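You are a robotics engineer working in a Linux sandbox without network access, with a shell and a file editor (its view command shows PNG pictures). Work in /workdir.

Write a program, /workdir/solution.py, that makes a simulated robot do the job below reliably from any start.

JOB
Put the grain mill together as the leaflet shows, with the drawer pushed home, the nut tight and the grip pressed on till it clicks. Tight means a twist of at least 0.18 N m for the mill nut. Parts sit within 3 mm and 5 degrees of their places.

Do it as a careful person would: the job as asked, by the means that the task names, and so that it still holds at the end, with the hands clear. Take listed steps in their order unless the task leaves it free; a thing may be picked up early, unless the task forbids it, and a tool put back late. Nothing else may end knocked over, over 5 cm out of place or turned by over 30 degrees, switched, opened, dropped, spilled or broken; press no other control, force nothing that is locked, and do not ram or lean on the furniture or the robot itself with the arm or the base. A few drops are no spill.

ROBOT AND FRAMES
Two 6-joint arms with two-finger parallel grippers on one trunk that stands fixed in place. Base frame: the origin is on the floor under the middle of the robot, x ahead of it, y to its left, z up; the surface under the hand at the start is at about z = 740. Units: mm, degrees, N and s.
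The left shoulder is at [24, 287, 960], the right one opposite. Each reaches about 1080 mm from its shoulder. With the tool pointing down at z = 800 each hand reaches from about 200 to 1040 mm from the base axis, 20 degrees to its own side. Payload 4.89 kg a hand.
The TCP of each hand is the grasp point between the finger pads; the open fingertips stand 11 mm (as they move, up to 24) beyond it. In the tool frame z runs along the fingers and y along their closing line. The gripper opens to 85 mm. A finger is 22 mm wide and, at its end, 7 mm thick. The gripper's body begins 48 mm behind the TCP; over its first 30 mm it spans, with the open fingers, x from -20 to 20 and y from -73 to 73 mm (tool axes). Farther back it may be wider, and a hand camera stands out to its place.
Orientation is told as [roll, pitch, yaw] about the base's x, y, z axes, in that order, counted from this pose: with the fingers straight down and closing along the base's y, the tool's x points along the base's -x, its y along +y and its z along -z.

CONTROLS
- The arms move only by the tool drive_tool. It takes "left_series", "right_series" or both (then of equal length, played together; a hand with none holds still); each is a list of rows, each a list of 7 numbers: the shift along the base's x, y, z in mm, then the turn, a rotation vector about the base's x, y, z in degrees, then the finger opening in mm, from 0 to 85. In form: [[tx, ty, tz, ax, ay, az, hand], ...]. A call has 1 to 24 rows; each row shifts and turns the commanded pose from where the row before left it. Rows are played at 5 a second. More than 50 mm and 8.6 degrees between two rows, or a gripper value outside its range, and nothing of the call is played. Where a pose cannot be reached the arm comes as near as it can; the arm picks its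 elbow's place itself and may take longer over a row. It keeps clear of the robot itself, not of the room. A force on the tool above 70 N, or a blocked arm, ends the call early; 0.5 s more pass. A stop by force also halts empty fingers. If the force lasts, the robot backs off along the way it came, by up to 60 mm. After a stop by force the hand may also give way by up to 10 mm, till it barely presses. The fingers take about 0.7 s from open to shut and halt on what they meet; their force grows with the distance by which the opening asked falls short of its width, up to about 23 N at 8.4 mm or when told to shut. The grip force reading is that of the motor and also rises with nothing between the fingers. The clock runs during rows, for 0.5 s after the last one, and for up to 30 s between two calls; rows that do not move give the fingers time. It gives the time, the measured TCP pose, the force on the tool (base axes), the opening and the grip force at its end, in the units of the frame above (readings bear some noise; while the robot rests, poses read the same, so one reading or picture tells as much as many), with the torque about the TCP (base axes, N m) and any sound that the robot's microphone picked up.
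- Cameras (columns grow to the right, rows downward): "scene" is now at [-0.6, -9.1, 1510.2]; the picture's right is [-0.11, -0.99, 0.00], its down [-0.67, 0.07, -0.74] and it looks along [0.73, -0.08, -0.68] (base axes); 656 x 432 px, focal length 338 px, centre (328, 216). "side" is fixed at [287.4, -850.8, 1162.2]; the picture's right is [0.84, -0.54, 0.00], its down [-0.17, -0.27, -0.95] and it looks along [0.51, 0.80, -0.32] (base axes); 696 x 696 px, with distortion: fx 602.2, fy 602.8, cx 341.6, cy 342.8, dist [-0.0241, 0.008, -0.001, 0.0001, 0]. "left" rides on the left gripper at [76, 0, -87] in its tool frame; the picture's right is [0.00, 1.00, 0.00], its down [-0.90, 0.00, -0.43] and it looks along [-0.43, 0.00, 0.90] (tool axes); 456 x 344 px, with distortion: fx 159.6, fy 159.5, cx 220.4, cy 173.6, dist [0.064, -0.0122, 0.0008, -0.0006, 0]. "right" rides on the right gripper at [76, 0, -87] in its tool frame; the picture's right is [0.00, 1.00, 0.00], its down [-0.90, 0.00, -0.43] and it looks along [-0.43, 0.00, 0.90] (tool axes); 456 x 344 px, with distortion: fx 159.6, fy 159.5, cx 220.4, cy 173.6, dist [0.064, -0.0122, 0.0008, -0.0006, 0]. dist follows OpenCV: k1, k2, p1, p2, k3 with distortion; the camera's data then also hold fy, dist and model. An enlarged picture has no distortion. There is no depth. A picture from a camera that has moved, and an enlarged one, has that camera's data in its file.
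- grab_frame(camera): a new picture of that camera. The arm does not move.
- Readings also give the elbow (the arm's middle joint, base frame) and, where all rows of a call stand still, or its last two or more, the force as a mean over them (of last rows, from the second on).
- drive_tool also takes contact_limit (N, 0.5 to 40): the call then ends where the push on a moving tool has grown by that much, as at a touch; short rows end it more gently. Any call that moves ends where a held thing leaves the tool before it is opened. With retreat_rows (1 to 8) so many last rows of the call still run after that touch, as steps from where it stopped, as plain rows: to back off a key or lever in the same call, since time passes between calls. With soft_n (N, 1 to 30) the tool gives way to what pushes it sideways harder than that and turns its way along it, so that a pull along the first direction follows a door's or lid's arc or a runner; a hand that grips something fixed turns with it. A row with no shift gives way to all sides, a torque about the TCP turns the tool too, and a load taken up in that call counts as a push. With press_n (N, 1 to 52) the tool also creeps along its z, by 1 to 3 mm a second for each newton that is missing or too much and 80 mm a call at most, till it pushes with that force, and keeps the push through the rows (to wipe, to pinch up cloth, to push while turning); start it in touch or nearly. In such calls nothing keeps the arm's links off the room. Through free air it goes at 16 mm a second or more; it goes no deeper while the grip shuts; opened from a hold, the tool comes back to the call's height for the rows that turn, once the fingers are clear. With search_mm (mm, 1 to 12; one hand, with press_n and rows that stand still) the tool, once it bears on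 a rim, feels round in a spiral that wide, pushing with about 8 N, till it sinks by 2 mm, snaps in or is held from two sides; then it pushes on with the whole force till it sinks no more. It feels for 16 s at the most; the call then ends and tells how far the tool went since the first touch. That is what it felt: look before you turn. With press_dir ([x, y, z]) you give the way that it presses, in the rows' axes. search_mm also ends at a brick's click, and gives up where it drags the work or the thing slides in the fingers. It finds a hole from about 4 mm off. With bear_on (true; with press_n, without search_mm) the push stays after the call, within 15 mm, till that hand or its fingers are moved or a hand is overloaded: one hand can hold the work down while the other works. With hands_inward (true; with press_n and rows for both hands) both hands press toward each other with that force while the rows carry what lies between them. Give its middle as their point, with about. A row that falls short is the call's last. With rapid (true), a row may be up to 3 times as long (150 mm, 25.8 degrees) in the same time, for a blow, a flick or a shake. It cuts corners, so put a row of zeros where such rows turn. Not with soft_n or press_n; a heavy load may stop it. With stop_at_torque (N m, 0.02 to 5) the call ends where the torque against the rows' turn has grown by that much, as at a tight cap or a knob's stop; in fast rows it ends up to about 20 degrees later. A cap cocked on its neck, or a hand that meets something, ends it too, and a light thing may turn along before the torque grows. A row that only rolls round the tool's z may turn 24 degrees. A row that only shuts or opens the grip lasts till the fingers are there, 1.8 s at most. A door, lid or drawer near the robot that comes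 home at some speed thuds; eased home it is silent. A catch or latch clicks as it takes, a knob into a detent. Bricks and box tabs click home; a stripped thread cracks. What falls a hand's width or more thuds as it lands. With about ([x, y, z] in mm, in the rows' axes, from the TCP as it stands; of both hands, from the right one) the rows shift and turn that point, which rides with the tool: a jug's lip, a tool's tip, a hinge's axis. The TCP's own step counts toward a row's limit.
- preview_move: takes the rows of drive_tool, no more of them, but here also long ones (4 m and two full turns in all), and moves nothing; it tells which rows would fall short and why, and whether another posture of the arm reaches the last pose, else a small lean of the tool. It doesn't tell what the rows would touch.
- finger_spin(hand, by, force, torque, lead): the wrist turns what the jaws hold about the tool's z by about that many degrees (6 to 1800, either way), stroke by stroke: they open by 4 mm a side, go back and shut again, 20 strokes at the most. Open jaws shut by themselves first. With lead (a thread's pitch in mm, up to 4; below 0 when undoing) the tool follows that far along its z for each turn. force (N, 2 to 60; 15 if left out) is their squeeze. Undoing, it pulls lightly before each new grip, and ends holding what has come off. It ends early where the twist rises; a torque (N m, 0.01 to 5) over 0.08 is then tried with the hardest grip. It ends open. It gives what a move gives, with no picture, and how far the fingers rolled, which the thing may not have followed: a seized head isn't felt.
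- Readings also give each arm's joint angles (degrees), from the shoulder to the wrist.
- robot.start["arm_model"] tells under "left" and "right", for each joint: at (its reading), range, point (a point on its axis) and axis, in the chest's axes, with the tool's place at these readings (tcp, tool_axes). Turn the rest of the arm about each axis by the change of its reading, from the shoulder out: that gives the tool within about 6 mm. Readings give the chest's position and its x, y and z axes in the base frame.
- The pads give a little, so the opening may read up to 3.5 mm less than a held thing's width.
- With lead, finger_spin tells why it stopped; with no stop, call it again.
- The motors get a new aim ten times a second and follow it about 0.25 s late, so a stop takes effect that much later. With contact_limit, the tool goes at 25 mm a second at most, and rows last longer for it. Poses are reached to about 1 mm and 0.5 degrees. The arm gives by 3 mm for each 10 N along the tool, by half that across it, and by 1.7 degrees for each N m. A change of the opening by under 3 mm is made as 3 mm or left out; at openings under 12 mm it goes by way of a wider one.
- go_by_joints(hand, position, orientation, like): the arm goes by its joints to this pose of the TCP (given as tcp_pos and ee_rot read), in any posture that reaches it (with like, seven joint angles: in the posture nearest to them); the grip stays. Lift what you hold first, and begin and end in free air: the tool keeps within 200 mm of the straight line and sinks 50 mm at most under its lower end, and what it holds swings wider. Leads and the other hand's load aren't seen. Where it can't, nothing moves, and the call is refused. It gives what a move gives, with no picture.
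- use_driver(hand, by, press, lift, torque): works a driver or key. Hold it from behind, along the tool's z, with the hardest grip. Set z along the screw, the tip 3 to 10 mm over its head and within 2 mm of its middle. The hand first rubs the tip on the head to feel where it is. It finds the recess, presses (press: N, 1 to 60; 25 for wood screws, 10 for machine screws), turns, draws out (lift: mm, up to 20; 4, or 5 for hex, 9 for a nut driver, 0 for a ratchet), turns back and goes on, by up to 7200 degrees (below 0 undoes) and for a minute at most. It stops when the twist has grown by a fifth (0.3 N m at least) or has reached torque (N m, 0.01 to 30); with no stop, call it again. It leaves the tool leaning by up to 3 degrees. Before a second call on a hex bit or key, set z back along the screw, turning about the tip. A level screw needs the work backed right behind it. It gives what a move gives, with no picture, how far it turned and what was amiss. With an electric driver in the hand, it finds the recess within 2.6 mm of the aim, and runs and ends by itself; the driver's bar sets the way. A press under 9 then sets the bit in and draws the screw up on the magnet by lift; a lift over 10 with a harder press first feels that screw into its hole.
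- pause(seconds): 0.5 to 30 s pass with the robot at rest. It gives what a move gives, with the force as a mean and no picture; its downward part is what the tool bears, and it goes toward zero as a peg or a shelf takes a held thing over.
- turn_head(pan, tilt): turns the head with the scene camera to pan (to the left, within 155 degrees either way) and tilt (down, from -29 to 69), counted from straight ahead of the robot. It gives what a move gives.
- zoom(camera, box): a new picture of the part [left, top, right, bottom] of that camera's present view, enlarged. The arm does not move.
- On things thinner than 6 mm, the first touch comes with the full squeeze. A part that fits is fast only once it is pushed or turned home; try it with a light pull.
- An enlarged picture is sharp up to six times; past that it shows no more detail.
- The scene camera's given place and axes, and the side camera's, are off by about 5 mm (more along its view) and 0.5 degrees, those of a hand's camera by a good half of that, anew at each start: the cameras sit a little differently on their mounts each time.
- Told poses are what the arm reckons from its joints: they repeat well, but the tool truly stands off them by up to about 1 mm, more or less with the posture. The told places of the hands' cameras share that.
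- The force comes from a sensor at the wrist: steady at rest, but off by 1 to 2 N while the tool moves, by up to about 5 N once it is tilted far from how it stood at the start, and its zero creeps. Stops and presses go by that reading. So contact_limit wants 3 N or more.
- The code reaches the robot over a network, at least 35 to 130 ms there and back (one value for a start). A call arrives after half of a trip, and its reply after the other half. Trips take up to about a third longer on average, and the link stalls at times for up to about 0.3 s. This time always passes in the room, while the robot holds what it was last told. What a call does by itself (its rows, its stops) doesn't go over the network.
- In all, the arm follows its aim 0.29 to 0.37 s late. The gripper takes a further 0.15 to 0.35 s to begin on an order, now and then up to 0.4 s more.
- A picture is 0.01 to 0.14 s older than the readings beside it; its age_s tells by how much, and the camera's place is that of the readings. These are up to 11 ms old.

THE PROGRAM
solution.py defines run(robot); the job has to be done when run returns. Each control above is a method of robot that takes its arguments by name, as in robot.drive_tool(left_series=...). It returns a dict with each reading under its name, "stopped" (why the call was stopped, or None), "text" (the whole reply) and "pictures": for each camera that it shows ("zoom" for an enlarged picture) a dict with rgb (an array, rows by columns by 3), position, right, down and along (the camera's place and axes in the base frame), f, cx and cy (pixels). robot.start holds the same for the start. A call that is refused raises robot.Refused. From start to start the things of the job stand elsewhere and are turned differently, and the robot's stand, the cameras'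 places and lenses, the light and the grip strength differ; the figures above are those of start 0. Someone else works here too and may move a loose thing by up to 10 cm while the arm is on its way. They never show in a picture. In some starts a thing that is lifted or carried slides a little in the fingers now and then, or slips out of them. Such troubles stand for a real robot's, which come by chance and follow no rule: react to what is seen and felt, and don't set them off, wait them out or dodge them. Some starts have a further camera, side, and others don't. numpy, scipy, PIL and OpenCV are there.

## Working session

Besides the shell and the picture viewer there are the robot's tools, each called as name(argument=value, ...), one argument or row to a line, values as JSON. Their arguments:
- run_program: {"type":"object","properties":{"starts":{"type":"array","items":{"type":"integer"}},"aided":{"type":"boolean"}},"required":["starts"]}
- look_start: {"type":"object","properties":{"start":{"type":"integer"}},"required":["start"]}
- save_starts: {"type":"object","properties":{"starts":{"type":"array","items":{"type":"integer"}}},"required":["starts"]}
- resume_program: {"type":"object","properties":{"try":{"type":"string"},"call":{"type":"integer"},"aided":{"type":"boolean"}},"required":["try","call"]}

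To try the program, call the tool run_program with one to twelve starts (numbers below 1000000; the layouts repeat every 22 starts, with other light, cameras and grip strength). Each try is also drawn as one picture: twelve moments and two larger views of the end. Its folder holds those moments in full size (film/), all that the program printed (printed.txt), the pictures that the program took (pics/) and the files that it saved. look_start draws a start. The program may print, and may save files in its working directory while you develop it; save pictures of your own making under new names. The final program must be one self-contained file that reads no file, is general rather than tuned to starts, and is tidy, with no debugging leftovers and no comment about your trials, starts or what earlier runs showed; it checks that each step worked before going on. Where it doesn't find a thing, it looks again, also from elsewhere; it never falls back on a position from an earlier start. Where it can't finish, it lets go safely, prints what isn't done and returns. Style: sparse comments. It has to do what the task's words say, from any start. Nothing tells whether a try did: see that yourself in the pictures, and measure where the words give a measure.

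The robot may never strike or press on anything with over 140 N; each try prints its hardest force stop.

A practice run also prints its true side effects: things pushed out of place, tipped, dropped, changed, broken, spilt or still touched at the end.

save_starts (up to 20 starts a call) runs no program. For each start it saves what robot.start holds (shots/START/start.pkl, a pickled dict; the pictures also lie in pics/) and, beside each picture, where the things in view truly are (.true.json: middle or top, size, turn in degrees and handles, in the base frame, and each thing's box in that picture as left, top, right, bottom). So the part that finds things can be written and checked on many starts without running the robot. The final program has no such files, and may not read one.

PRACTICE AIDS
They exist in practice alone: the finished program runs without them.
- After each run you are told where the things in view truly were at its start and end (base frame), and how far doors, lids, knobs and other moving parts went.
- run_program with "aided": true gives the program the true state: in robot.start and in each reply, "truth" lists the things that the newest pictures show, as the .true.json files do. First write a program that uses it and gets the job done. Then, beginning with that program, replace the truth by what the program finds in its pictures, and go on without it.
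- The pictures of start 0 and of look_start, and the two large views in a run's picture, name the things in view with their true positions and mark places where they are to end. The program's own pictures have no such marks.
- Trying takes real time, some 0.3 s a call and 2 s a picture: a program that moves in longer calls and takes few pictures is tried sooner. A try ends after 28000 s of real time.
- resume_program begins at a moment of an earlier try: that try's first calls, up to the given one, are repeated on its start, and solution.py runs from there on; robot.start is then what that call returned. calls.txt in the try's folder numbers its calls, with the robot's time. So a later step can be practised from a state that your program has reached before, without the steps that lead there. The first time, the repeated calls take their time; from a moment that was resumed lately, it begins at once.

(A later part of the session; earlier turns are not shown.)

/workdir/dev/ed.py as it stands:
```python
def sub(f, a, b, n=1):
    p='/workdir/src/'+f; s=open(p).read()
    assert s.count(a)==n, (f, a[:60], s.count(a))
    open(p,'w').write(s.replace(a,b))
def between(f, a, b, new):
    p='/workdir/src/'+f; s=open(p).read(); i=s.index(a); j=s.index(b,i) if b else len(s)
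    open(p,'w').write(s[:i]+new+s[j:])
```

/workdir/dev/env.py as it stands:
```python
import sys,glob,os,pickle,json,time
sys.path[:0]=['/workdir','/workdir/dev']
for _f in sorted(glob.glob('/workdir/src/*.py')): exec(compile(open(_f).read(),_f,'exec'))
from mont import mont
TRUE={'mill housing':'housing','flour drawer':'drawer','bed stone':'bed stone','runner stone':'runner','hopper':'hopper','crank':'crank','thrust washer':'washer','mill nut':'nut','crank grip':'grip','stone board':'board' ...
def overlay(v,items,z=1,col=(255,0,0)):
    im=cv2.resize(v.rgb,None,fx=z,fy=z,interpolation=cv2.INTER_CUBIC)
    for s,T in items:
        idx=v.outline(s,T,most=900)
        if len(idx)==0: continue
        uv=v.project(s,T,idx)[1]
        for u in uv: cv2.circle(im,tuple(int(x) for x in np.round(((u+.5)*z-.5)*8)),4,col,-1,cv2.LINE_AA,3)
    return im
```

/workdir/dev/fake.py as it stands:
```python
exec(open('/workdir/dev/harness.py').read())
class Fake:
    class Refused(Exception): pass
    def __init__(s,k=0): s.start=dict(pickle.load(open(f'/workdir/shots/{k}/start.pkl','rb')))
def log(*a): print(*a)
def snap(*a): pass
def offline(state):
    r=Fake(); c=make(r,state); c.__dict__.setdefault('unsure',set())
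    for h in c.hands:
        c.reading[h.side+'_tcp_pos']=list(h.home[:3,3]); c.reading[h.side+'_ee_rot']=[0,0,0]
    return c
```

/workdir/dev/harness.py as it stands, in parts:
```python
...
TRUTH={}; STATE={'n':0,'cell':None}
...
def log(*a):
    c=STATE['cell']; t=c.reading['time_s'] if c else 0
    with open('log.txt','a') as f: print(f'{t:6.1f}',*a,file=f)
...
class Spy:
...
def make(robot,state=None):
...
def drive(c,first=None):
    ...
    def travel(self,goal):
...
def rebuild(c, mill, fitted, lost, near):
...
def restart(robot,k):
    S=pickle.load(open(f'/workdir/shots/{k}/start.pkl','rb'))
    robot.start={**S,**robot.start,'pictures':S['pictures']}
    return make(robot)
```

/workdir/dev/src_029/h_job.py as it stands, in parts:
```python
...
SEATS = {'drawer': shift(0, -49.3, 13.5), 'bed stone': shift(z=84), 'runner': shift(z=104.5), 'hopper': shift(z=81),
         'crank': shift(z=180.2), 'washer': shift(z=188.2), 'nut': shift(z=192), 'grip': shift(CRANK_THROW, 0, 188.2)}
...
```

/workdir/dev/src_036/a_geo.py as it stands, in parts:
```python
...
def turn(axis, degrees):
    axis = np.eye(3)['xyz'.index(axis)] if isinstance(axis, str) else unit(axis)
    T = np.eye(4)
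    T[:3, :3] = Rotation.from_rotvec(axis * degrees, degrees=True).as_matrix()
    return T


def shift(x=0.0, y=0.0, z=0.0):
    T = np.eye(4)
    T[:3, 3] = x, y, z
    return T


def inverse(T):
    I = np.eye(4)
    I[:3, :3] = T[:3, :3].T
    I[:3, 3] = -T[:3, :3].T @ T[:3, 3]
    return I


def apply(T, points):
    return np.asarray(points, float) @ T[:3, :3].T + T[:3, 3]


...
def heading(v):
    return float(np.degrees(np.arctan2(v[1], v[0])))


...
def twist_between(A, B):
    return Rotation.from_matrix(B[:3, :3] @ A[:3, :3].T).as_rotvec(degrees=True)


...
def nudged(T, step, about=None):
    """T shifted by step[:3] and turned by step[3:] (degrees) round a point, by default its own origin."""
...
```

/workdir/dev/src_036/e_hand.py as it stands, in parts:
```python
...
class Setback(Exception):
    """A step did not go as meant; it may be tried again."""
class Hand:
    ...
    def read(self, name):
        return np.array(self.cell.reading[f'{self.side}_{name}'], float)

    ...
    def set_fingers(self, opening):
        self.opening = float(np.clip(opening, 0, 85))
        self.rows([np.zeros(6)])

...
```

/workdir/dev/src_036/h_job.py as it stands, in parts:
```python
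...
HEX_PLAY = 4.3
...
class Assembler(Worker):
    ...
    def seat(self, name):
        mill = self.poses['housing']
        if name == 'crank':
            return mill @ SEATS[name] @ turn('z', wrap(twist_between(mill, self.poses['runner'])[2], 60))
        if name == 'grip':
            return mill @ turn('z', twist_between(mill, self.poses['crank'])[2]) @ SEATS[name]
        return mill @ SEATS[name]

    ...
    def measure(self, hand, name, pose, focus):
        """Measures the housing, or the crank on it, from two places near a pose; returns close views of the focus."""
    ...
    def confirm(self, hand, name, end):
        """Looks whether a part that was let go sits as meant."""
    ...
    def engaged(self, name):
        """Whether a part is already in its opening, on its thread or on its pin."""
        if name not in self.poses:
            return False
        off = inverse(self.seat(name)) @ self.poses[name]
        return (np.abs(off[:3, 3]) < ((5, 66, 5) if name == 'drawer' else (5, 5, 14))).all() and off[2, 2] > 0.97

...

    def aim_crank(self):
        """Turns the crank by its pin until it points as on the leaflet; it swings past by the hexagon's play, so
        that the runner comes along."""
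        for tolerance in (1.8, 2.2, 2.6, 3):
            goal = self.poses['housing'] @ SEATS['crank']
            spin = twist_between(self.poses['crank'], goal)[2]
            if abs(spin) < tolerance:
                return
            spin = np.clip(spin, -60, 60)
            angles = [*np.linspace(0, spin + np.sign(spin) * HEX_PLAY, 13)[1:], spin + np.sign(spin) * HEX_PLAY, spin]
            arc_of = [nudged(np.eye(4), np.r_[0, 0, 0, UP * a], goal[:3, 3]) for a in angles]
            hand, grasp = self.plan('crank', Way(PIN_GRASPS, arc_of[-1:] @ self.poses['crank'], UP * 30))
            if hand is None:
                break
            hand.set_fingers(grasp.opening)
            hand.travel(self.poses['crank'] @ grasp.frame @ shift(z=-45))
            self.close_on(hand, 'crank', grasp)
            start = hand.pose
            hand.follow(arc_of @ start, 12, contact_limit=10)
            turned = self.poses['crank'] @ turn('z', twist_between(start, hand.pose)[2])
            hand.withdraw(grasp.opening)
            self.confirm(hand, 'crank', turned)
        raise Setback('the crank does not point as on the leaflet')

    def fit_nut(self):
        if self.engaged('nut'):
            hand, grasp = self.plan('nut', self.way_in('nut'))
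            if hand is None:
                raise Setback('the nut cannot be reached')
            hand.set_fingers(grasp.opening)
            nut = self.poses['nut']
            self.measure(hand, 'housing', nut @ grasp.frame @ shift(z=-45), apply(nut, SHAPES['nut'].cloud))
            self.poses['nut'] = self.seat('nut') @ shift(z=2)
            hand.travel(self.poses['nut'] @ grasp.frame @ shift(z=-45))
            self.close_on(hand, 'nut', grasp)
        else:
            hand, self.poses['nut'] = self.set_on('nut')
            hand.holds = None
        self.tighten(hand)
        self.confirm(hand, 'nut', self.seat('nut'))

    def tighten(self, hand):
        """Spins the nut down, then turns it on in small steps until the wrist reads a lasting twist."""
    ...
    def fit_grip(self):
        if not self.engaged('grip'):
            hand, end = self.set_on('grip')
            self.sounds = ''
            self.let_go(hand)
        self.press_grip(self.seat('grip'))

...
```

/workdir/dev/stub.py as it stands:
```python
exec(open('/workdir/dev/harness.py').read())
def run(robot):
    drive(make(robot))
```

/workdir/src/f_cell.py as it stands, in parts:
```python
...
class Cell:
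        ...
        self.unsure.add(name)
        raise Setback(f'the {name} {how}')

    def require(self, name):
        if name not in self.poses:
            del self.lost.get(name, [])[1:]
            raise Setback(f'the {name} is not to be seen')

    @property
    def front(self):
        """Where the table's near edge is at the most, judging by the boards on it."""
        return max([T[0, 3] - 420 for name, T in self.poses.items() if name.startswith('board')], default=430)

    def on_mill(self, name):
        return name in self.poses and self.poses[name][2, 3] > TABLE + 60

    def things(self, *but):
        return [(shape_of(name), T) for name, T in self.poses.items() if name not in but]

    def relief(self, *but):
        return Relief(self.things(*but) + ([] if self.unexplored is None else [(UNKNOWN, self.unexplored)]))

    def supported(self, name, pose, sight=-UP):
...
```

```bash
cd /workdir && cut -c1-200 runs/040_start12/log.txt
```

```text
1122.5 STATE before_grip 228
1122.5 plan grip Way inf None None
1127.8 refit grip 0.82 0.81 86.0
1127.8 study grip 0.81 0.84 moved [ 1.4 -0.9  0. ] tilt 78.0 ERR[ 1.6 -1.6  0.1] yaw-86.9 t78
1132.3 refit grip 0.82 0.82 78.0
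1132.3 study grip 0.82 0.9 moved [ 1.6 -0.8  0. ] tilt 78.0 ERR[ 1.8 -1.5  0.1] yaw-87.0 t78
1132.3 plan grip Way inf None None
1132.3 plan grip WayAside 7.8 right (array([ 0.2 , -0.18, -0.96]), array([ 0., 21., 16.]), 4.0)
1138.8 refit grip 0.84 0.81 81.2
1138.8 study grip 0.81 0.85 moved [-0.6 -0.1  0. ] tilt 78.0 ERR[ 1.2 -1.6  0.1] yaw-86.9 t78
1141.0 refit grip 0.84 0.83 80.1
1141.0 study grip 0.83 0.89 moved [-0.5 -0.2  0. ] tilt 78.0 ERR[ 1.3 -1.7  0.1] yaw-86.9 t78
1141.0 plan grip WayAside 7.6 right (array([ 0.2 , -0.18, -0.96]), array([ 0., 21., 16.]), 4.0)
1147.8 feel [  5.2  -4.6 -25. ] None [ 812.8 -174.1  774.5] [-0.7 -1.  -0.5] 56.0
1150.4 feel [  1.3  -0.7 -11. ] stopped in row 10 [ 812.9 -174.3  767.7] [-0.4 -0.8  0.2] 56.4
1152.8 closed grip 40.8 28.6 [-0.4 -1.3 -1.4] [-1.2  0.4  0.3]
1154.8 lifted 40.8 [-0.4 -1.  -1.4] [ 0.13 -0.07  0.  ]
1154.8 load grip 0.83 [ 0.11 -1.19 -0.18] [-0.8 -0.  -0.4] ERR[ 0.4 -1.5  0.3] yaw-85.8 t77
1164.0 feel [ -0.   -0.  -45.4] stopped in row 12 [474.6 -57.8 768.8] [ 0.2 -0.8 -0.2] 40.8
1166.6 feel [ -0.  -0. -16.] stopped in row 5  [474.1 -58.  768.8] [-0.8 -1.  -0.9] 40.8
1169.5 put down grip [469.53 -42.61 749.16] askew 0 tool [ 0.26 -0.1  -0.96] [-0.  -0.1 -1.4]
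1169.5 plan grip Way 0.9 right (array([-0.21,  0.35, -0.91]), array([-23.,   0.,  28.]), 0.3)
1175.5 refit grip 0.87 0.87 78.0
1175.5 study grip 0.87 0.88 moved [-0.4 -1.3 -0.3] tilt 78.0 ERR[ 0.2 -1.5  0.1] yaw-87.0 t78
1177.8 refit grip 0.64 0.63 77.8
1177.8 study grip 0.63 0.86 moved [-0.2 -1.  -0.3] tilt 78.0 ERR[ 0.4 -1.2  0.1] yaw-85.4 t78
1177.8 plan grip Way 0.7 right (array([-0.2 ,  0.35, -0.91]), array([-23.,   0.,  28.]), 0.3)
1183.1 feel [ -5.2   9.2 -23.8] None [487.1 -74.6 770.6] [ 0.7 -1.5 -1.4] 48.4
1185.9 feel [ -1.4   2.3 -10.5] stopped in row 10 [486.4 -72.9 763.9] [ 0.4 -1.3 -0.4] 48.4
1189.5 closed grip 28.8 28.0 [-0.7 -0.8  1.3] [ 1.3 -0.7  0.9]
1191.5 lifted 28.8 [-0.3 -1.5 -2.3] [ 0.3   0.04 -0.05]
1191.5 load grip 0.89 [-0.43 -0.75  0.13] [ 0.2 -0.2  0.2] ERR[ 1.  -1.2  0.3] yaw-86.1 t78
1201.9 mill crank 0.7 [0.6 1.2 0.5] -10.5 ERR[ 1.5 -0.7  1.5] yaw-0.7 t0
1201.9 tip 0.48 [ 0.06  0.11 -0.21]
1204.8 load grip 0.9 [-0.76  0.01  1.44] [ 0.5 -0.2  0.7] ERR[ 1.2 -0.1 -0.3] yaw-74.7 t1
1210.8 feel [ -0.   -0.  -18.2] None [629.9 -80.2 975.7] [-0.9 -1.5 -0.9] 28.8
1214.0 feel [ -0.   -0.  -10.4] stopped in row 11 [630.  -79.9 967.8] [-0.8 -1.5  0.6] 28.8
1216.9 feel [-0.  -0.  -4.4] stopped in row 5  [630.2 -80.  967.6] [-0.6 -1.9  0.8] 28.8
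1216.9 bears grip [ 0.4  0.1 -0.7] [-0.6 -1.9  0.8]
1234.5 feel [ -0.  -0. -22.] stopped in row 23 [634.3 -90.2 994. ] [-0.3 -1.4 -0.2] 0.0
1237.3 press 10 [-0.1  0.3 -0.9] [-0.2 -2.9 10.9] 
1240.1 HEARD snap
1240.1 press 14 [ 0.   0.2 -1.9] [-2.5 -3.2 13.3] snap
1249.9 mill housing 0.78 [ 2.3  1.2 -2.7] 0.0 ERR[ 3.2 -0.3 -1.2] yaw-0.2 t0
1249.9 confirm grip 0.73 [ 1.1 -0.   1.9] 0.6 0.0 ERR[ 2.3 -1.3  0.9] yaw-114.6 t0
1255.1 DONE
```

```bash
cd /workdir && cat > solution.py <<'E'
exec(open('/workdir/dev/harness.py').read())
def show(tag): log(tag,{k:t['yaw'] for k,t in TRUTH.items() if k in('crank','mill nut','thrust washer','runner stone','mill housing')})
def first(c):
    h=c.hands[1]; h.set_fingers(60); h.travel(shift(z=70)@c.poses['nut']@DOWN)
    c.confirm(h,'crank',c.poses['crank']); show('before')
    c.aim_crank(); show('after')
    c.fit_nut(); show('retight')
    raise Setback('end')
def run(robot):
    drive(make(robot,'/workdir/runs/039_start12/state_before_grip.pkl'), first)
E
```

```text
(no output)
```

resume_program(
  try="039_start12",
  call=524,
  aided=true,
)

```text
start 12: the program ran to its end; ended at 1230 s after 69 calls; force stops 0; side effects: none; picture: runs/041_start12/film.png
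truly, at the start (base frame, mm): mill housing middle [652.0, -6.0, 841.0], turned -92.0 degrees; bed stone middle [616.0, 135.0, 758.0], turned 6.0 degrees; runner stone middle [580.0, 280.0, 790.0], turned -90.0 degrees; hopper middle [739.0, 176.0, 795.0], turned 141.0 degrees; crank middle [740.0, -233.0, 771.0], turned -90.0 degrees; thrust washer middle [655.0, -330.0, 758.0], turned -90.0 degrees; flour drawer middle [603.0, -215.0, 774.0], turned -90.0 degrees; crank grip middle [816.0, -176.0, 753.0], turned 5.0 degrees; mill nut middle [530.0, -332.0, 756.0], turned -1.0 degrees; crank board middle [655.0, -260.0, 748.0], turned -90.0 degrees; stone board middle [655.0, 220.0, 744.0], turned -90.0 degrees
truly, at the end (base frame, mm): mill housing middle [652.0, -6.0, 841.0], turned -92.0 degrees; runner stone middle [652.0, -6.0, 886.0], turned -99.0 degrees; hopper middle [652.0, -6.0, 868.0], turned 128.0 degrees; crank middle [651.0, -19.0, 935.0], turned -94.0 degrees; thrust washer middle [652.0, -6.0, 929.0], turned -81.0 degrees; flour drawer middle [635.0, -6.0, 780.0], turned -92.0 degrees; crank grip middle [816.0, -176.0, 753.0], turned 5.0 degrees; mill nut middle [652.0, -6.0, 939.0], turned -46.0 degrees; stone board middle [655.0, 220.0, 744.0], turned -90.0 degrees; mill leaflet middle [932.0, -23.0, 873.0], turned -91.0 degrees; crank board middle [655.0, -260.0, 748.0], turned -90.0 degrees
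FAILED Setback('end')
```

```bash
cd /workdir && cut -c1-220 $(ls -d runs/*_start12 | tail -1)/log.txt | head -30; sed -n 70,101p runs/039_start12/log.txt | cut -c1-220
```

```text
1132.1 mill housing 0.78 [ 0.2  0.7 -1.7] 0.0 ERR[ 1.  -0.7 -0.3] yaw-0.2 t0
1132.1 confirm crank 0.55 [-0.  -0.4  1.5] 1.3 -10.8 ERR[ 0.2 -1.1  0.8] yaw-1.0 t0
1132.1 before {'mill housing': -92.0, 'runner stone': -99.0, 'crank': -102.0, 'thrust washer': -88.0, 'mill nut': -42.0}
1132.1 plan crank Way 0.0 right (array([-0.,  0., -1.]), array([85.,  0., 40.]), 0.0)
1141.6 feel [ -0.   0. -26.] None [633.7 -89.3 964.7] [-0.6 -1.6 -0.6] 31.2
1143.5 feel [ 0.2 -0.3 -5.2] None [633.2 -90.1 960. ] [-0.4 -1.2 -1.2] 31.2
1145.0 closed crank 8.0 28.5 [ 0.8 -1.5 -1.4] [-0.4 -0.5  0.5]
1154.9 mill housing 0.86 [ 1.  -0.3  2. ] 0.2 ERR[ 2.  -1.1  1.8] yaw-0.0 t0
1154.9 confirm crank 0.68 [ 0.  -0.6 -1.3] 0.6 -1.4 ERR[ 1.1 -1.7  0.1] yaw-0.3 t0
1154.9 plan crank Way 0.0 right (array([-0.,  0., -1.]), array([85.,  0., 40.]), 0.0)
1164.9 feel [ -0.   0. -26.] None [644.6 -91.5 967.8] [-0.6 -0.9 -1.2] 31.2
1166.9 feel [ 0.1 -0.1 -6.3] None [644.5 -91.5 961.3] [-0.3 -1.  -1.4] 31.2
1168.3 closed crank 8.0 29.0 [-1.5 -0.9 -1.5] [-0.6  0.1 -0.3]
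1177.9 mill housing 0.82 [-0.  -0.3 -0.5] 0.0 ERR[ 2.  -1.3  1.3] yaw0.0 t0
1177.9 confirm crank 0.66 [-0.  -0.6 -1.7] 0.8 -2.2 ERR[ 1.5 -1.8 -0.7] yaw-0.5 t0
1177.9 after {'mill housing': -92.0, 'runner stone': -99.0, 'crank': -94.0, 'thrust washer': -80.0, 'mill nut': -34.0}
1177.9 plan nut Way 0.8 right (array([-0., -0., -1.]), array([ 0., -0., 25.]), 0.0)
1185.0 mill housing 0.77 [-0.6  0.1 -0.4] 0.0 ERR[ 1.5 -1.1  0.9] yaw0.0 t0
1192.2 feel [ -0.  -0. -26.] None [653.7  -7.2 965.2] [-0.1 -1.5 -1.2] 48.4
1194.0 feel [-0.   0.1 -5.9] None [653.5  -7.3 959.6] [-0.4 -1.7 -0.8] 48.4
1195.6 closed nut 29.6 28.7 [-3.7 -2.2 -0.5] [-0.6 -0.3  0.4]
1211.3 spun the twist at the wrist rose to the torque asked for 40.0 [-0.5 -0.  27.2] [ -0.3   0.2 -63. ]
1211.3 spun the twist at the wrist rose to the torque asked for 40.0 [-0.5 -0.  27.2] [ -0.3   0.2 -63. ]
1211.3 spun the twist at the wrist rose to the torque asked for 40.0 [-0.5 -0.  27.2] [ -0.3   0.2 -63. ]
1211.3 spun the twist at the wrist rose to the torque asked for 40.0 [-0.5 -0.  27.2] [ -0.3   0.2 -63. ]
1211.3 spun the twist at the wrist rose to the torque asked for 40.0 [-0.5 -0.  27.2] [ -0.3   0.2 -63. ]
1221.9 twists [0.   0.26 0.28 0.29]
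1228.4 mill housing 0.72 [-0.8 -0.4  0.2] -0.3 ERR[ 0.6 -1.5  1.1] yaw-0.2 t0
1228.4 confirm nut 0.71 [ 0.2  0.5 -0.9] 0.2 -0.0 ERR[ 1.2 -1.7  0.8] yaw-46.2 t0
1228.4 retight {'mill housing': -92.0, 'runner stone': -99.0, 'crank': -94.0, 'thrust washer': -81.0, 'mill nut': -46.0}
 871.0 STATE before_nut 173
 871.0 plan nut Way 0.4 right (array([ 0., -0., -1.]), array([ 0., -0., 25.]), 0.0)
 875.7 refit nut 0.8 0.8 0.4
 875.7 study nut 0.8 0.86 moved [ 2.2 -1.5 -0. ] tilt 0.0 ERR[ 0.5 -1.7 -0.2] yaw0.8 t0
 878.5 refit nut 0.74 0.75 2.4
 878.5 study nut 0.75 0.89 moved [ 2.7 -1.2 -0. ] tilt 0.0 ERR[ 0.9 -1.4 -0.2] yaw0.8 t0
 878.5 plan nut Way 0.4 right (array([-0., -0., -1.]), array([ 0., -0., 25.]), 0.0)
 885.9 feel [ -0.  -0. -26.] None [ 530.7 -333.1  778.3] [-0.2 -0.5 -0.7] 48.4
 887.7 feel [ 0.2 -0.3 -5.6] None [ 530.5 -333.9  773.2] [-0.6 -0.7 -0.9] 48.4
 889.2 closed nut 27.6 28.9 [-0.5 -0.5 -0.5] [-0.4 -0.6  0.6]
 891.2 lifted 27.6 [-0.1 -0.4 -2.4] [ 0.05  0.01 -0.02]
 891.2 load nut 0.75 [-0.34 -1.73 -0.34] [-0.1  0.  -0. ] ERR[ 1.9 -1.1 -0. ] yaw3.0 t1
 901.9 mill housing 0.74 [ 0.6 -0.7 -1. ] -0.0 ERR[ 1.6 -2.5  0.9] yaw-0.2 t0
 901.9 tip 0.57 [0.49 0.09 0.25]
 904.9 load nut 0.78 [ 0.89 -0.05  0.26] [ 0.5 -0.  -0. ] ERR[ 1.4 -1.5 -0.6] yaw2.1 t1
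 910.6 feel [-0.  -0.  -8.5] None [652.5  -7.8 968. ] [-0.6 -1.4  5.3] 27.6
 912.0 feel [ -0.  -0. -13.] stopped in row 4  [652.6  -7.7 968. ] [ 0.3 -0.8  0.3] 27.6
 914.8 feel [ -0.  -0. -15.] stopped in row 6  [652.5  -7.7 968. ] [ 0.1 -0.8 -0.5] 27.6
 914.8 bears nut [-0.5 -0.3 10. ] [ 0.1 -0.8 -0.5]
 914.8 load nut 0.78 [-0.03 -0.21 -0.54] [-0.3 -0.2 -0. ] ERR[ 1.9 -1.8  0.1] yaw2.5 t0
 923.7 feel [ -0.   -0.  -11.1] stopped in row 6  [652.7  -6.1 964.2] [ 0.  -1.  -1.1] 27.6
 926.6 feel [ -0.   -0.  -11.4] stopped in row 7  [652.7  -5.9 964.3] [-0.1 -0.5 -0.3] 27.6
 926.6 bears nut [-0.3  1.5  6.3] [-0.1 -0.5 -0.3]
 981.5 spun None 720.0 [-1.6  2.  30. ] [ 1.2  0.1 47.8]
1036.7 spun None 720.0 [-1.2  2.2 27. ] [ 1.5  0.3 48.2]
1082.4 spun None 720.0 [-1.2  2.7 24. ] [  -1.6   -0.3 -131.8]
1107.9 spun the twist at the wrist rose to the torque asked for 58.0 [-1.5  2.5 23.7] [ 1.1  0.5 34.8]
1107.9 spun the twist at the wrist rose to the torque asked for 58.0 [-1.5  2.5 23.7] [ 1.1  0.5 34.8]
1117.5 twists [0.   0.28 0.24 0.26 0.32]
1123.9 mill housing 0.78 [-1.3  0.9  0.3] 0.0 ERR[ 0.8 -1.5  1.4] yaw-1.2 t0
1123.9 confirm nut 0.76 [ 0.1  0.3 -0.9] 0.1 0.0 ERR[ 1.2 -1.6  1.1] yaw-50.2 t0
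1125.4 STATE before_grip 227
```

```bash
cd /workdir && python - <<'E'
exec(open('dev/ed.py').read())
sub('h_job.py',"""    def aim_crank(self):
""","""    @property
    def crank_offset(self):
        \"\"\"The turn in degrees that would make the crank point as on the leaflet.\"\"\"
        return twist_between(self.poses['crank'], self.poses['housing'] @ SEATS['crank'])[2]

    def aim_crank(self):
""")
sub('h_job.py',"""            goal = self.poses['housing'] @ SEATS['crank']
            spin = twist_between(self.poses['crank'], goal)[2]
            if abs(spin) < tolerance:
                return
            spin = np.clip(spin, -60, 60)
            angles = [*np.linspace(0, spin + np.sign(spin) * HEX_PLAY, 13)[1:], spin + np.sign(spin) * HEX_PLAY, spin]
            arc_of = [nudged(np.eye(4), np.r_[0, 0, 0, UP * a], goal[:3, 3]) for a in angles]
""","""            spin = np.clip(self.crank_offset, -60, 60)
            if abs(spin) < tolerance:
                return
            angles = [*np.linspace(0, spin + np.sign(spin) * HEX_PLAY, 13)[1:], spin + np.sign(spin) * HEX_PLAY, spin]
            arc_of = [nudged(np.eye(4), np.r_[0, 0, 0, UP * a], self.poses['housing'][:3, 3]) for a in angles]
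""")
sub('h_job.py',"""    def fit_nut(self):
        if self.engaged('nut'):
""","""    def fit_nut(self):
        \"\"\"The nut may drag the crank round; turning that back eases the nut, so it is then tightened anew.\"\"\"
        hand = self.screw_on()
        for _ in range(2):
            self.measure(hand, 'crank', hand.pose, apply(self.poses['crank'], PIN_TIP.cloud))
            if abs(self.crank_offset) < 3.5:
                break
            self.aim_crank()
            hand = self.screw_on()

    def screw_on(self):
        if self.engaged('nut'):
""")
sub('h_job.py',"""        self.confirm(hand, 'nut', self.seat('nut'))
""","""        self.confirm(hand, 'nut', self.seat('nut'))
        return hand
""")
E
grep -n "def fit_grip" -A8 src/h_job.py; grep -c . runs/041_start12/replies.txt; grep -n "contact_limit': 10" runs/041_start12/replies.txt | cut -c1-700
```

```text
353:    def fit_grip(self):
354-        if not self.engaged('grip'):
355-            hand, end = self.set_on('grip')
356-            self.sounds = ''
357-            self.let_go(hand)
358-        self.press_grip(self.seat('grip'))
359-
360-    def press_grip(self, end):
361-        """Presses on the grip's top with shut fingers, harder and harder until it clicks."""
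49
12:243 drive_tool {'contact_limit': 10} time_s: 1147.4; left_tcp_pos: [420.4, 540.5, 1090.2]; left_ee_rot: [0.1, -0.1, -0.2]; left_force: [-0.3, -0.1, -0.7]; left_moment: [0.05, -0.06, -0.02]; left_grip_width: 84.8; left_grip_force: 0.0; left_joint angles: [-39.1, -18.6, 0.0, 113.1, 94.6, 90.0, -39.4]; left_elbow: [-40.9, 329.0, 1362.8]; right_tcp_pos: [644.1, -91.6, 959.9]; right_ee_rot: [-0.2, -0.1, -95.0]; right_force: [2.4, -1.0, -1.6]; right_moment: [0.15, -0.14, 0.06]; right_grip_width: 8.0; right_grip_force: 29.0; right_joint angles: [17.8, 26.6, 0.0, 83.9, 110.3, 90.0, 112.8]; right_elbow: [239.0, -355.1, 1339.9]; right joints allow a turn about the tool's z of: [60.0, -280.0]; chest
25:260 drive_tool {'contact_limit': 10} time_s: 1170.4; left_tcp_pos: [420.3, 540.5, 1090.2]; left_ee_rot: [0.1, -0.1, -0.2]; left_force: [0.0, 0.8, 0.1]; left_moment: [-0.08, -0.03, -0.01]; left_grip_width: 84.8; left_grip_force: 0.1; left_joint angles: [-39.1, -18.6, 0.0, 113.1, 94.6, 90.0, -39.4]; left_elbow: [-40.9, 329.0, 1362.8]; right_tcp_pos: [646.8, -91.6, 961.3]; right_ee_rot: [-0.3, -0.1, -92.3]; right_force: [-2.1, -0.8, -1.2]; right_moment: [0.18, 0.01, 0.01]; right_grip_width: 8.0; right_grip_force: 29.1; right_joint angles: [17.7, 26.9, 0.0, 83.2, 109.8, 90.0, 110.0]; right_elbow: [241.1, -354.9, 1339.0]; right joints allow a turn about the tool's z of: [60.0, -280.0]; chest p
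```

```bash
cd /workdir && python - <<'E'
exec(open('dev/ed.py').read())
sub('h_job.py',"""    def fit_grip(self):
        if not self.engaged('grip'):
""","""    def fit_grip(self):
        self.require('grip')
        off = (inverse(self.poses['crank']) @ self.poses['grip'])[:3, 3]
        if abs(np.hypot(*off[:2]) - CRANK_THROW) < 5 and off[2] > 0:
            # A grip that is already on the pin shows where the crank has swung to.
            self.poses['crank'] = self.poses['crank'] @ turn('z', heading(off))
        if not self.engaged('grip'):
""")
E
grep -n "def heading" -A4 src/a_geo.py; python build.py && wc -l solution.py && awk 'length>120' solution.py | head
```

```text
57:def heading(v):
58-    return float(np.degrees(np.arctan2(v[1], v[0])))
59-
60-
61-def angle_between(a, b):
2277 solution.py
```

run_program(
  starts=[17,18,19,20,21,34],
)

```text
start 17: the program ran to its end; ended at 1053 s after 479 calls; force stops 0; side effects: none; picture: runs/042_start17/film.png
truly, at the start (base frame, mm): mill housing middle [657.0, -30.0, 841.0], turned -92.0 degrees; bed stone middle [516.0, 139.0, 756.0], turned -66.0 degrees; runner stone middle [583.0, 293.0, 790.0], turned -90.0 degrees; hopper middle [687.0, 246.0, 795.0], turned -12.0 degrees; crank middle [623.0, -367.0, 766.0], turned 72.0 degrees; thrust washer middle [658.0, -330.0, 758.0], turned -88.0 degrees; flour drawer middle [603.0, -215.0, 774.0], turned -90.0 degrees; crank grip middle [717.0, -202.0, 761.0], turned -7.0 degrees; mill nut middle [499.0, -213.0, 748.0], turned -179.0 degrees; crank board middle [655.0, -260.0, 748.0], turned -90.0 degrees; stone board middle [658.0, 233.0, 744.0], turned -90.0 degrees; mill leaflet middle [916.0, 0.0, 873.0], turned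 -93.0 degrees
truly, at the end (base frame, mm): mill housing middle [657.0, -30.0, 841.0], turned -92.0 degrees; bed stone middle [516.0, 139.0, 756.0], turned -66.0 degrees; runner stone middle [463.0, 412.0, 761.0], turned 158.0 degrees; hopper middle [687.0, 247.0, 795.0], turned -13.0 degrees; crank middle [623.0, -367.0, 766.0], turned 72.0 degrees; thrust washer middle [658.0, -330.0, 758.0], turned -88.0 degrees; flour drawer middle [640.0, -28.0, 780.0], turned -92.0 degrees; crank grip middle [717.0, -202.0, 761.0], turned -7.0 degrees; mill nut middle [499.0, -213.0, 748.0], turned -179.0 degrees; stone board middle [658.0, 233.0, 744.0], turned -90.0 degrees
truly, parts that move: light switch rocker turns from -7 (shut) to 7 (open) degrees: -7 at the start, -7 to -7 on the way, -7 at the end
Setback: the bed stone is not where it was.
Setback: the fingers did not close on the bed stone.
Setback: the bed stone is not where it was.
Setback: the bed stone is not where it was.
Setback: the bed stone is not where it was.
Setback: the arm did not get through: None.
Setback: the arm did not get through: None.
Setback: the arm did not get through: None.
Not done: bed stone, runner, hopper, crank, washer, nut, grip
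Setback: the arm did not get through: None.
Setback: the arm did not get through: None.
Setback: the arm did not get through: None.

start 18: the program ran to its end; ended at 872 s after 425 calls; force stops 0; side effects: none; picture: runs/042_start18/film.png
truly, at the start (base frame, mm): mill housing middle [755.0, -27.0, 841.0], turned -83.0 degrees; bed stone middle [846.0, 169.0, 758.0], turned 22.0 degrees; runner stone middle [660.0, 288.0, 790.0], turned -77.0 degrees; hopper middle [826.0, 311.0, 795.0], turned -14.0 degrees; crank middle [861.0, -227.0, 767.0], turned 64.0 degrees; thrust washer middle [755.0, -330.0, 758.0], turned -90.0 degrees; flour drawer middle [703.0, -215.0, 774.0], turned -90.0 degrees; crank grip middle [934.0, -414.0, 753.0], turned 147.0 degrees; mill nut middle [714.0, -303.0, 756.0], turned -90.0 degrees; crank board middle [755.0, -260.0, 748.0], turned -90.0 degrees; stone board middle [747.0, 246.0, 744.0], turned -77.0 degrees
truly, at the end (base frame, mm): mill housing middle [626.0, -25.0, 841.0], turned -79.0 degrees; bed stone middle [626.0, -25.0, 834.0], turned -79.0 degrees; runner stone middle [626.0, -25.0, 886.0], turned -79.0 degrees; hopper middle [626.0, -25.0, 868.0], turned -54.0 degrees; crank middle [628.0, -38.0, 935.0], turned -81.0 degrees; thrust washer middle [626.0, -25.0, 929.0], turned -73.0 degrees; flour drawer middle [609.0, -28.0, 780.0], turned -79.0 degrees; crank grip middle [639.0, -109.0, 948.0], turned 173.0 degrees; mill nut middle [626.0, -25.0, 939.0], turned -137.0 degrees
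truly, parts that move: light switch rocker turns from -7 (shut) to 7 (open) degrees: -7 at the start, -7 to -7 on the way, -7 at the end

start 19: the program ran to its end; ended at 1071 s after 551 calls; force stops 0; side effects: none; picture: runs/042_start19/film.png
truly, at the start (base frame, mm): mill housing middle [793.0, -14.0, 841.0], turned -93.0 degrees; bed stone middle [854.0, 294.0, 758.0], turned -2.0 degrees; runner stone middle [763.0, 273.0, 790.0], turned -90.0 degrees; hopper middle [927.0, 172.0, 795.0], turned 120.0 degrees; crank middle [950.0, -234.0, 771.0], turned -89.0 degrees; thrust washer middle [866.0, -332.0, 758.0], turned -89.0 degrees; flour drawer middle [830.0, -215.0, 774.0], turned 167.0 degrees; crank grip middle [978.0, -372.0, 761.0], turned -3.0 degrees; mill nut middle [709.0, -293.0, 748.0], turned -132.0 degrees; crank board middle [865.0, -262.0, 748.0], turned -89.0 degrees
truly, at the end (base frame, mm): mill housing middle [643.0, -21.0, 841.0], turned -98.0 degrees; bed stone middle [643.0, -21.0, 834.0], turned 83.0 degrees; runner stone middle [644.0, -21.0, 886.0], turned -100.0 degrees; hopper middle [643.0, -21.0, 868.0], turned 107.0 degrees; crank middle [641.0, -35.0, 935.0], turned -99.0 degrees; thrust washer middle [643.0, -22.0, 929.0], turned -77.0 degrees; flour drawer middle [626.0, -20.0, 780.0], turned -98.0 degrees; crank grip middle [631.0, -106.0, 948.0], turned -34.0 degrees; mill nut middle [643.0, -21.0, 939.0], turned 170.0 degrees
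Setback: the drawer does not slide in.
Setback: the hopper slipped out of the fingers.

start 20: the program ran to its end; ended at 831 s after 415 calls; force stops 0; side effects: none; picture: runs/042_start20/film.png
truly, at the start (base frame, mm): mill housing middle [718.0, -60.0, 841.0], turned -90.0 degrees; bed stone middle [588.0, 147.0, 758.0], turned 137.0 degrees; runner stone middle [602.0, 238.0, 790.0], turned -78.0 degrees; hopper middle [732.0, 279.0, 795.0], turned -22.0 degrees; crank middle [770.0, -261.0, 771.0], turned 95.0 degrees; thrust washer middle [705.0, -380.0, 758.0], turned -90.0 degrees; flour drawer middle [653.0, -265.0, 774.0], turned -90.0 degrees; crank grip middle [748.0, -508.0, 753.0], turned -143.0 degrees; mill nut middle [642.0, -361.0, 756.0], turned -121.0 degrees; crank board middle [705.0, -310.0, 748.0], turned -90.0 degrees; stone board middle [688.0, 195.0, 744.0], turned -78.0 degrees
truly, at the end (base frame, mm): mill housing middle [624.0, -58.0, 841.0], turned -93.0 degrees; bed stone middle [624.0, -59.0, 834.0], turned 87.0 degrees; runner stone middle [624.0, -59.0, 886.0], turned -94.0 degrees; hopper middle [624.0, -59.0, 868.0], turned -57.0 degrees; crank middle [623.0, -72.0, 935.0], turned -94.0 degrees; thrust washer middle [623.0, -59.0, 930.0], turned -63.0 degrees; flour drawer middle [607.0, -58.0, 780.0], turned -93.0 degrees; crank grip middle [618.0, -144.0, 949.0], turned -138.0 degrees; mill nut middle [624.0, -58.0, 940.0], turned -23.0 degrees
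truly, parts that move: light switch rocker turns from -7 (shut) to 7 (open) degrees: -7 at the start, -7 to -7 on the way, -7 at the end

start 21: the program ran to its end; ended at 1920 s after 903 calls; force stops 0; side effects: none; picture: runs/042_start21/film.png
truly, at the start (base frame, mm): mill housing middle [662.0, -13.0, 841.0], turned -86.0 degrees; bed stone middle [532.0, 137.0, 758.0], turned -76.0 degrees; runner stone middle [580.0, 280.0, 790.0], turned -90.0 degrees; hopper middle [688.0, 197.0, 795.0], turned 108.0 degrees; crank middle [763.0, -209.0, 771.0], turned 73.0 degrees; thrust washer middle [655.0, -330.0, 758.0], turned -90.0 degrees; flour drawer middle [603.0, -215.0, 774.0], turned -90.0 degrees; crank grip middle [713.0, -328.0, 761.0], turned 7.0 degrees; mill nut middle [505.0, -286.0, 748.0], turned 22.0 degrees; crank board middle [655.0, -260.0, 748.0], turned -90.0 degrees; stone board middle [655.0, 220.0, 744.0], turned -90.0 degrees
truly, at the end (base frame, mm): mill housing middle [625.0, -13.0, 841.0], turned -85.0 degrees; bed stone middle [625.0, -13.0, 834.0], turned -84.0 degrees; runner stone middle [399.0, 342.0, 761.0], turned -123.0 degrees; hopper middle [688.0, 197.0, 795.0], turned 108.0 degrees; crank middle [763.0, -209.0, 771.0], turned 73.0 degrees; thrust washer middle [655.0, -330.0, 758.0], turned -90.0 degrees; flour drawer middle [608.0, -14.0, 780.0], turned -85.0 degrees; crank grip middle [713.0, -332.0, 761.0], turned -41.0 degrees; mill nut middle [505.0, -286.0, 748.0], turned 22.0 degrees
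truly, parts that move: light switch rocker turns from -7 (shut) to 7 (open) degrees: -7 at the start, -7 to -7 on the way, -7 at the end
Setback: the bed stone is not where it was.
Setback: the bed stone slipped out of the fingers.
Setback: the bed stone is not where it was.
Setback: the fingers met something on the way to the bed stone.
Setback: the bed stone is not where it was.
Setback: the bed stone is not where it was.
Setback: the runner is not where it was.
Setback: the runner slipped out of the fingers.
Setback: the arm did not get through: None.
Setback: the arm did not get through: None.
Setback: the arm did not get through: None.
Setback: the arm did not get through: None.
Setback: the arm did not get through: None.
Setback: the arm did not get through: None.
Not done: runner, hopper, crank, washer, nut, grip

start 34: the program ran to its end; ended at 844 s after 411 calls; force stops 0; side effects: none; picture: runs/042_start34/film.png
truly, at the start (base frame, mm): mill housing middle [652.0, -6.0, 841.0], turned -92.0 degrees; bed stone middle [616.0, 135.0, 758.0], turned 6.0 degrees; runner stone middle [580.0, 280.0, 790.0], turned -90.0 degrees; hopper middle [739.0, 176.0, 795.0], turned 141.0 degrees; crank middle [740.0, -233.0, 771.0], turned -90.0 degrees; thrust washer middle [655.0, -330.0, 758.0], turned -90.0 degrees; flour drawer middle [603.0, -215.0, 774.0], turned -90.0 degrees; crank grip middle [816.0, -176.0, 753.0], turned 5.0 degrees; mill nut middle [530.0, -332.0, 756.0], turned -1.0 degrees; stone board middle [655.0, 220.0, 744.0], turned -90.0 degrees; crank board middle [655.0, -260.0, 748.0], turned -90.0 degrees; mill leaflet middle [932.0, -23.0, 873.0], turned -91.0 degrees
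truly, at the end (base frame, mm): mill housing middle [652.0, -6.0, 841.0], turned -92.0 degrees; bed stone middle [653.0, -5.0, 834.0], turned 88.0 degrees; runner stone middle [652.0, -5.0, 886.0], turned -91.0 degrees; hopper middle [652.0, -6.0, 868.0], turned 125.0 degrees; crank middle [652.0, -19.0, 935.0], turned -92.0 degrees; thrust washer middle [652.0, -6.0, 929.0], turned -64.0 degrees; flour drawer middle [635.0, -5.0, 780.0], turned -92.0 degrees; crank grip middle [649.0, -90.0, 948.0], turned 27.0 degrees; mill nut middle [652.0, -6.0, 939.0], turned -39.0 degrees
```

View /workdir/runs/042_start17/film.png

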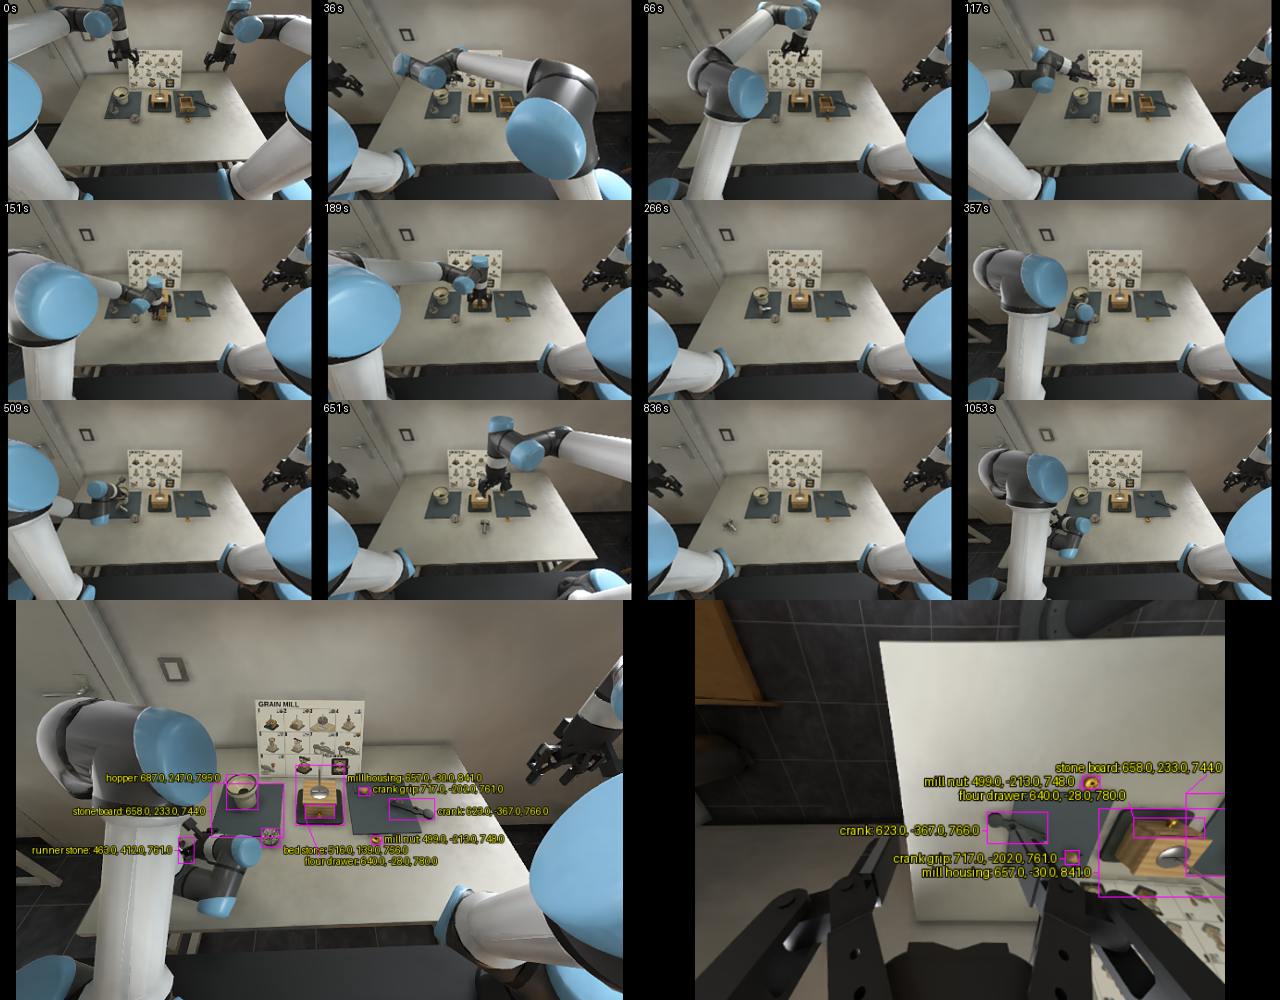

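View /workdir/runs/042_start21/film.png

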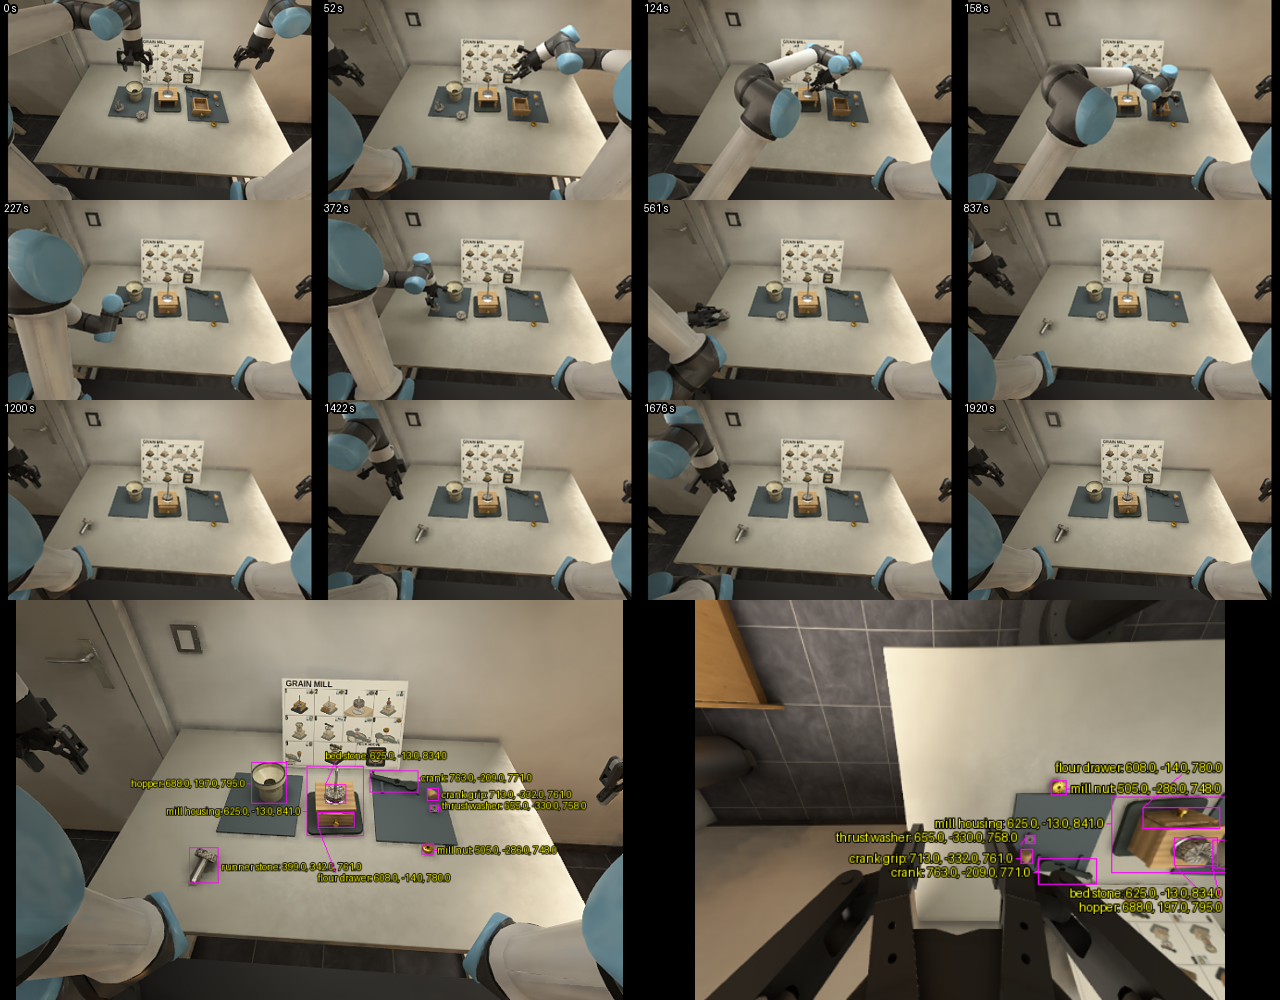

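```bash
cd /workdir && cp solution.py dev/solution_042.py && cp -r src dev/src_042
tail -12 runs/042_start17/calls.txt
```

```text
468 1041.7 s drive_tool
469 1043.4 s drive_tool
470 1044.2 s drive_tool
471 1045.3 s drive_tool
472 1046.2 s drive_tool
473 1047.2 s drive_tool
474 1048.1 s drive_tool
475 1049.2 s drive_tool
476 1050.1 s drive_tool
477 1051.1 s drive_tool
478 1052.0 s drive_tool
479 1053.1 s drive_tool
```

```bash
cd /workdir && cp dev/stub.py solution.py
```

```text
(no output)
```

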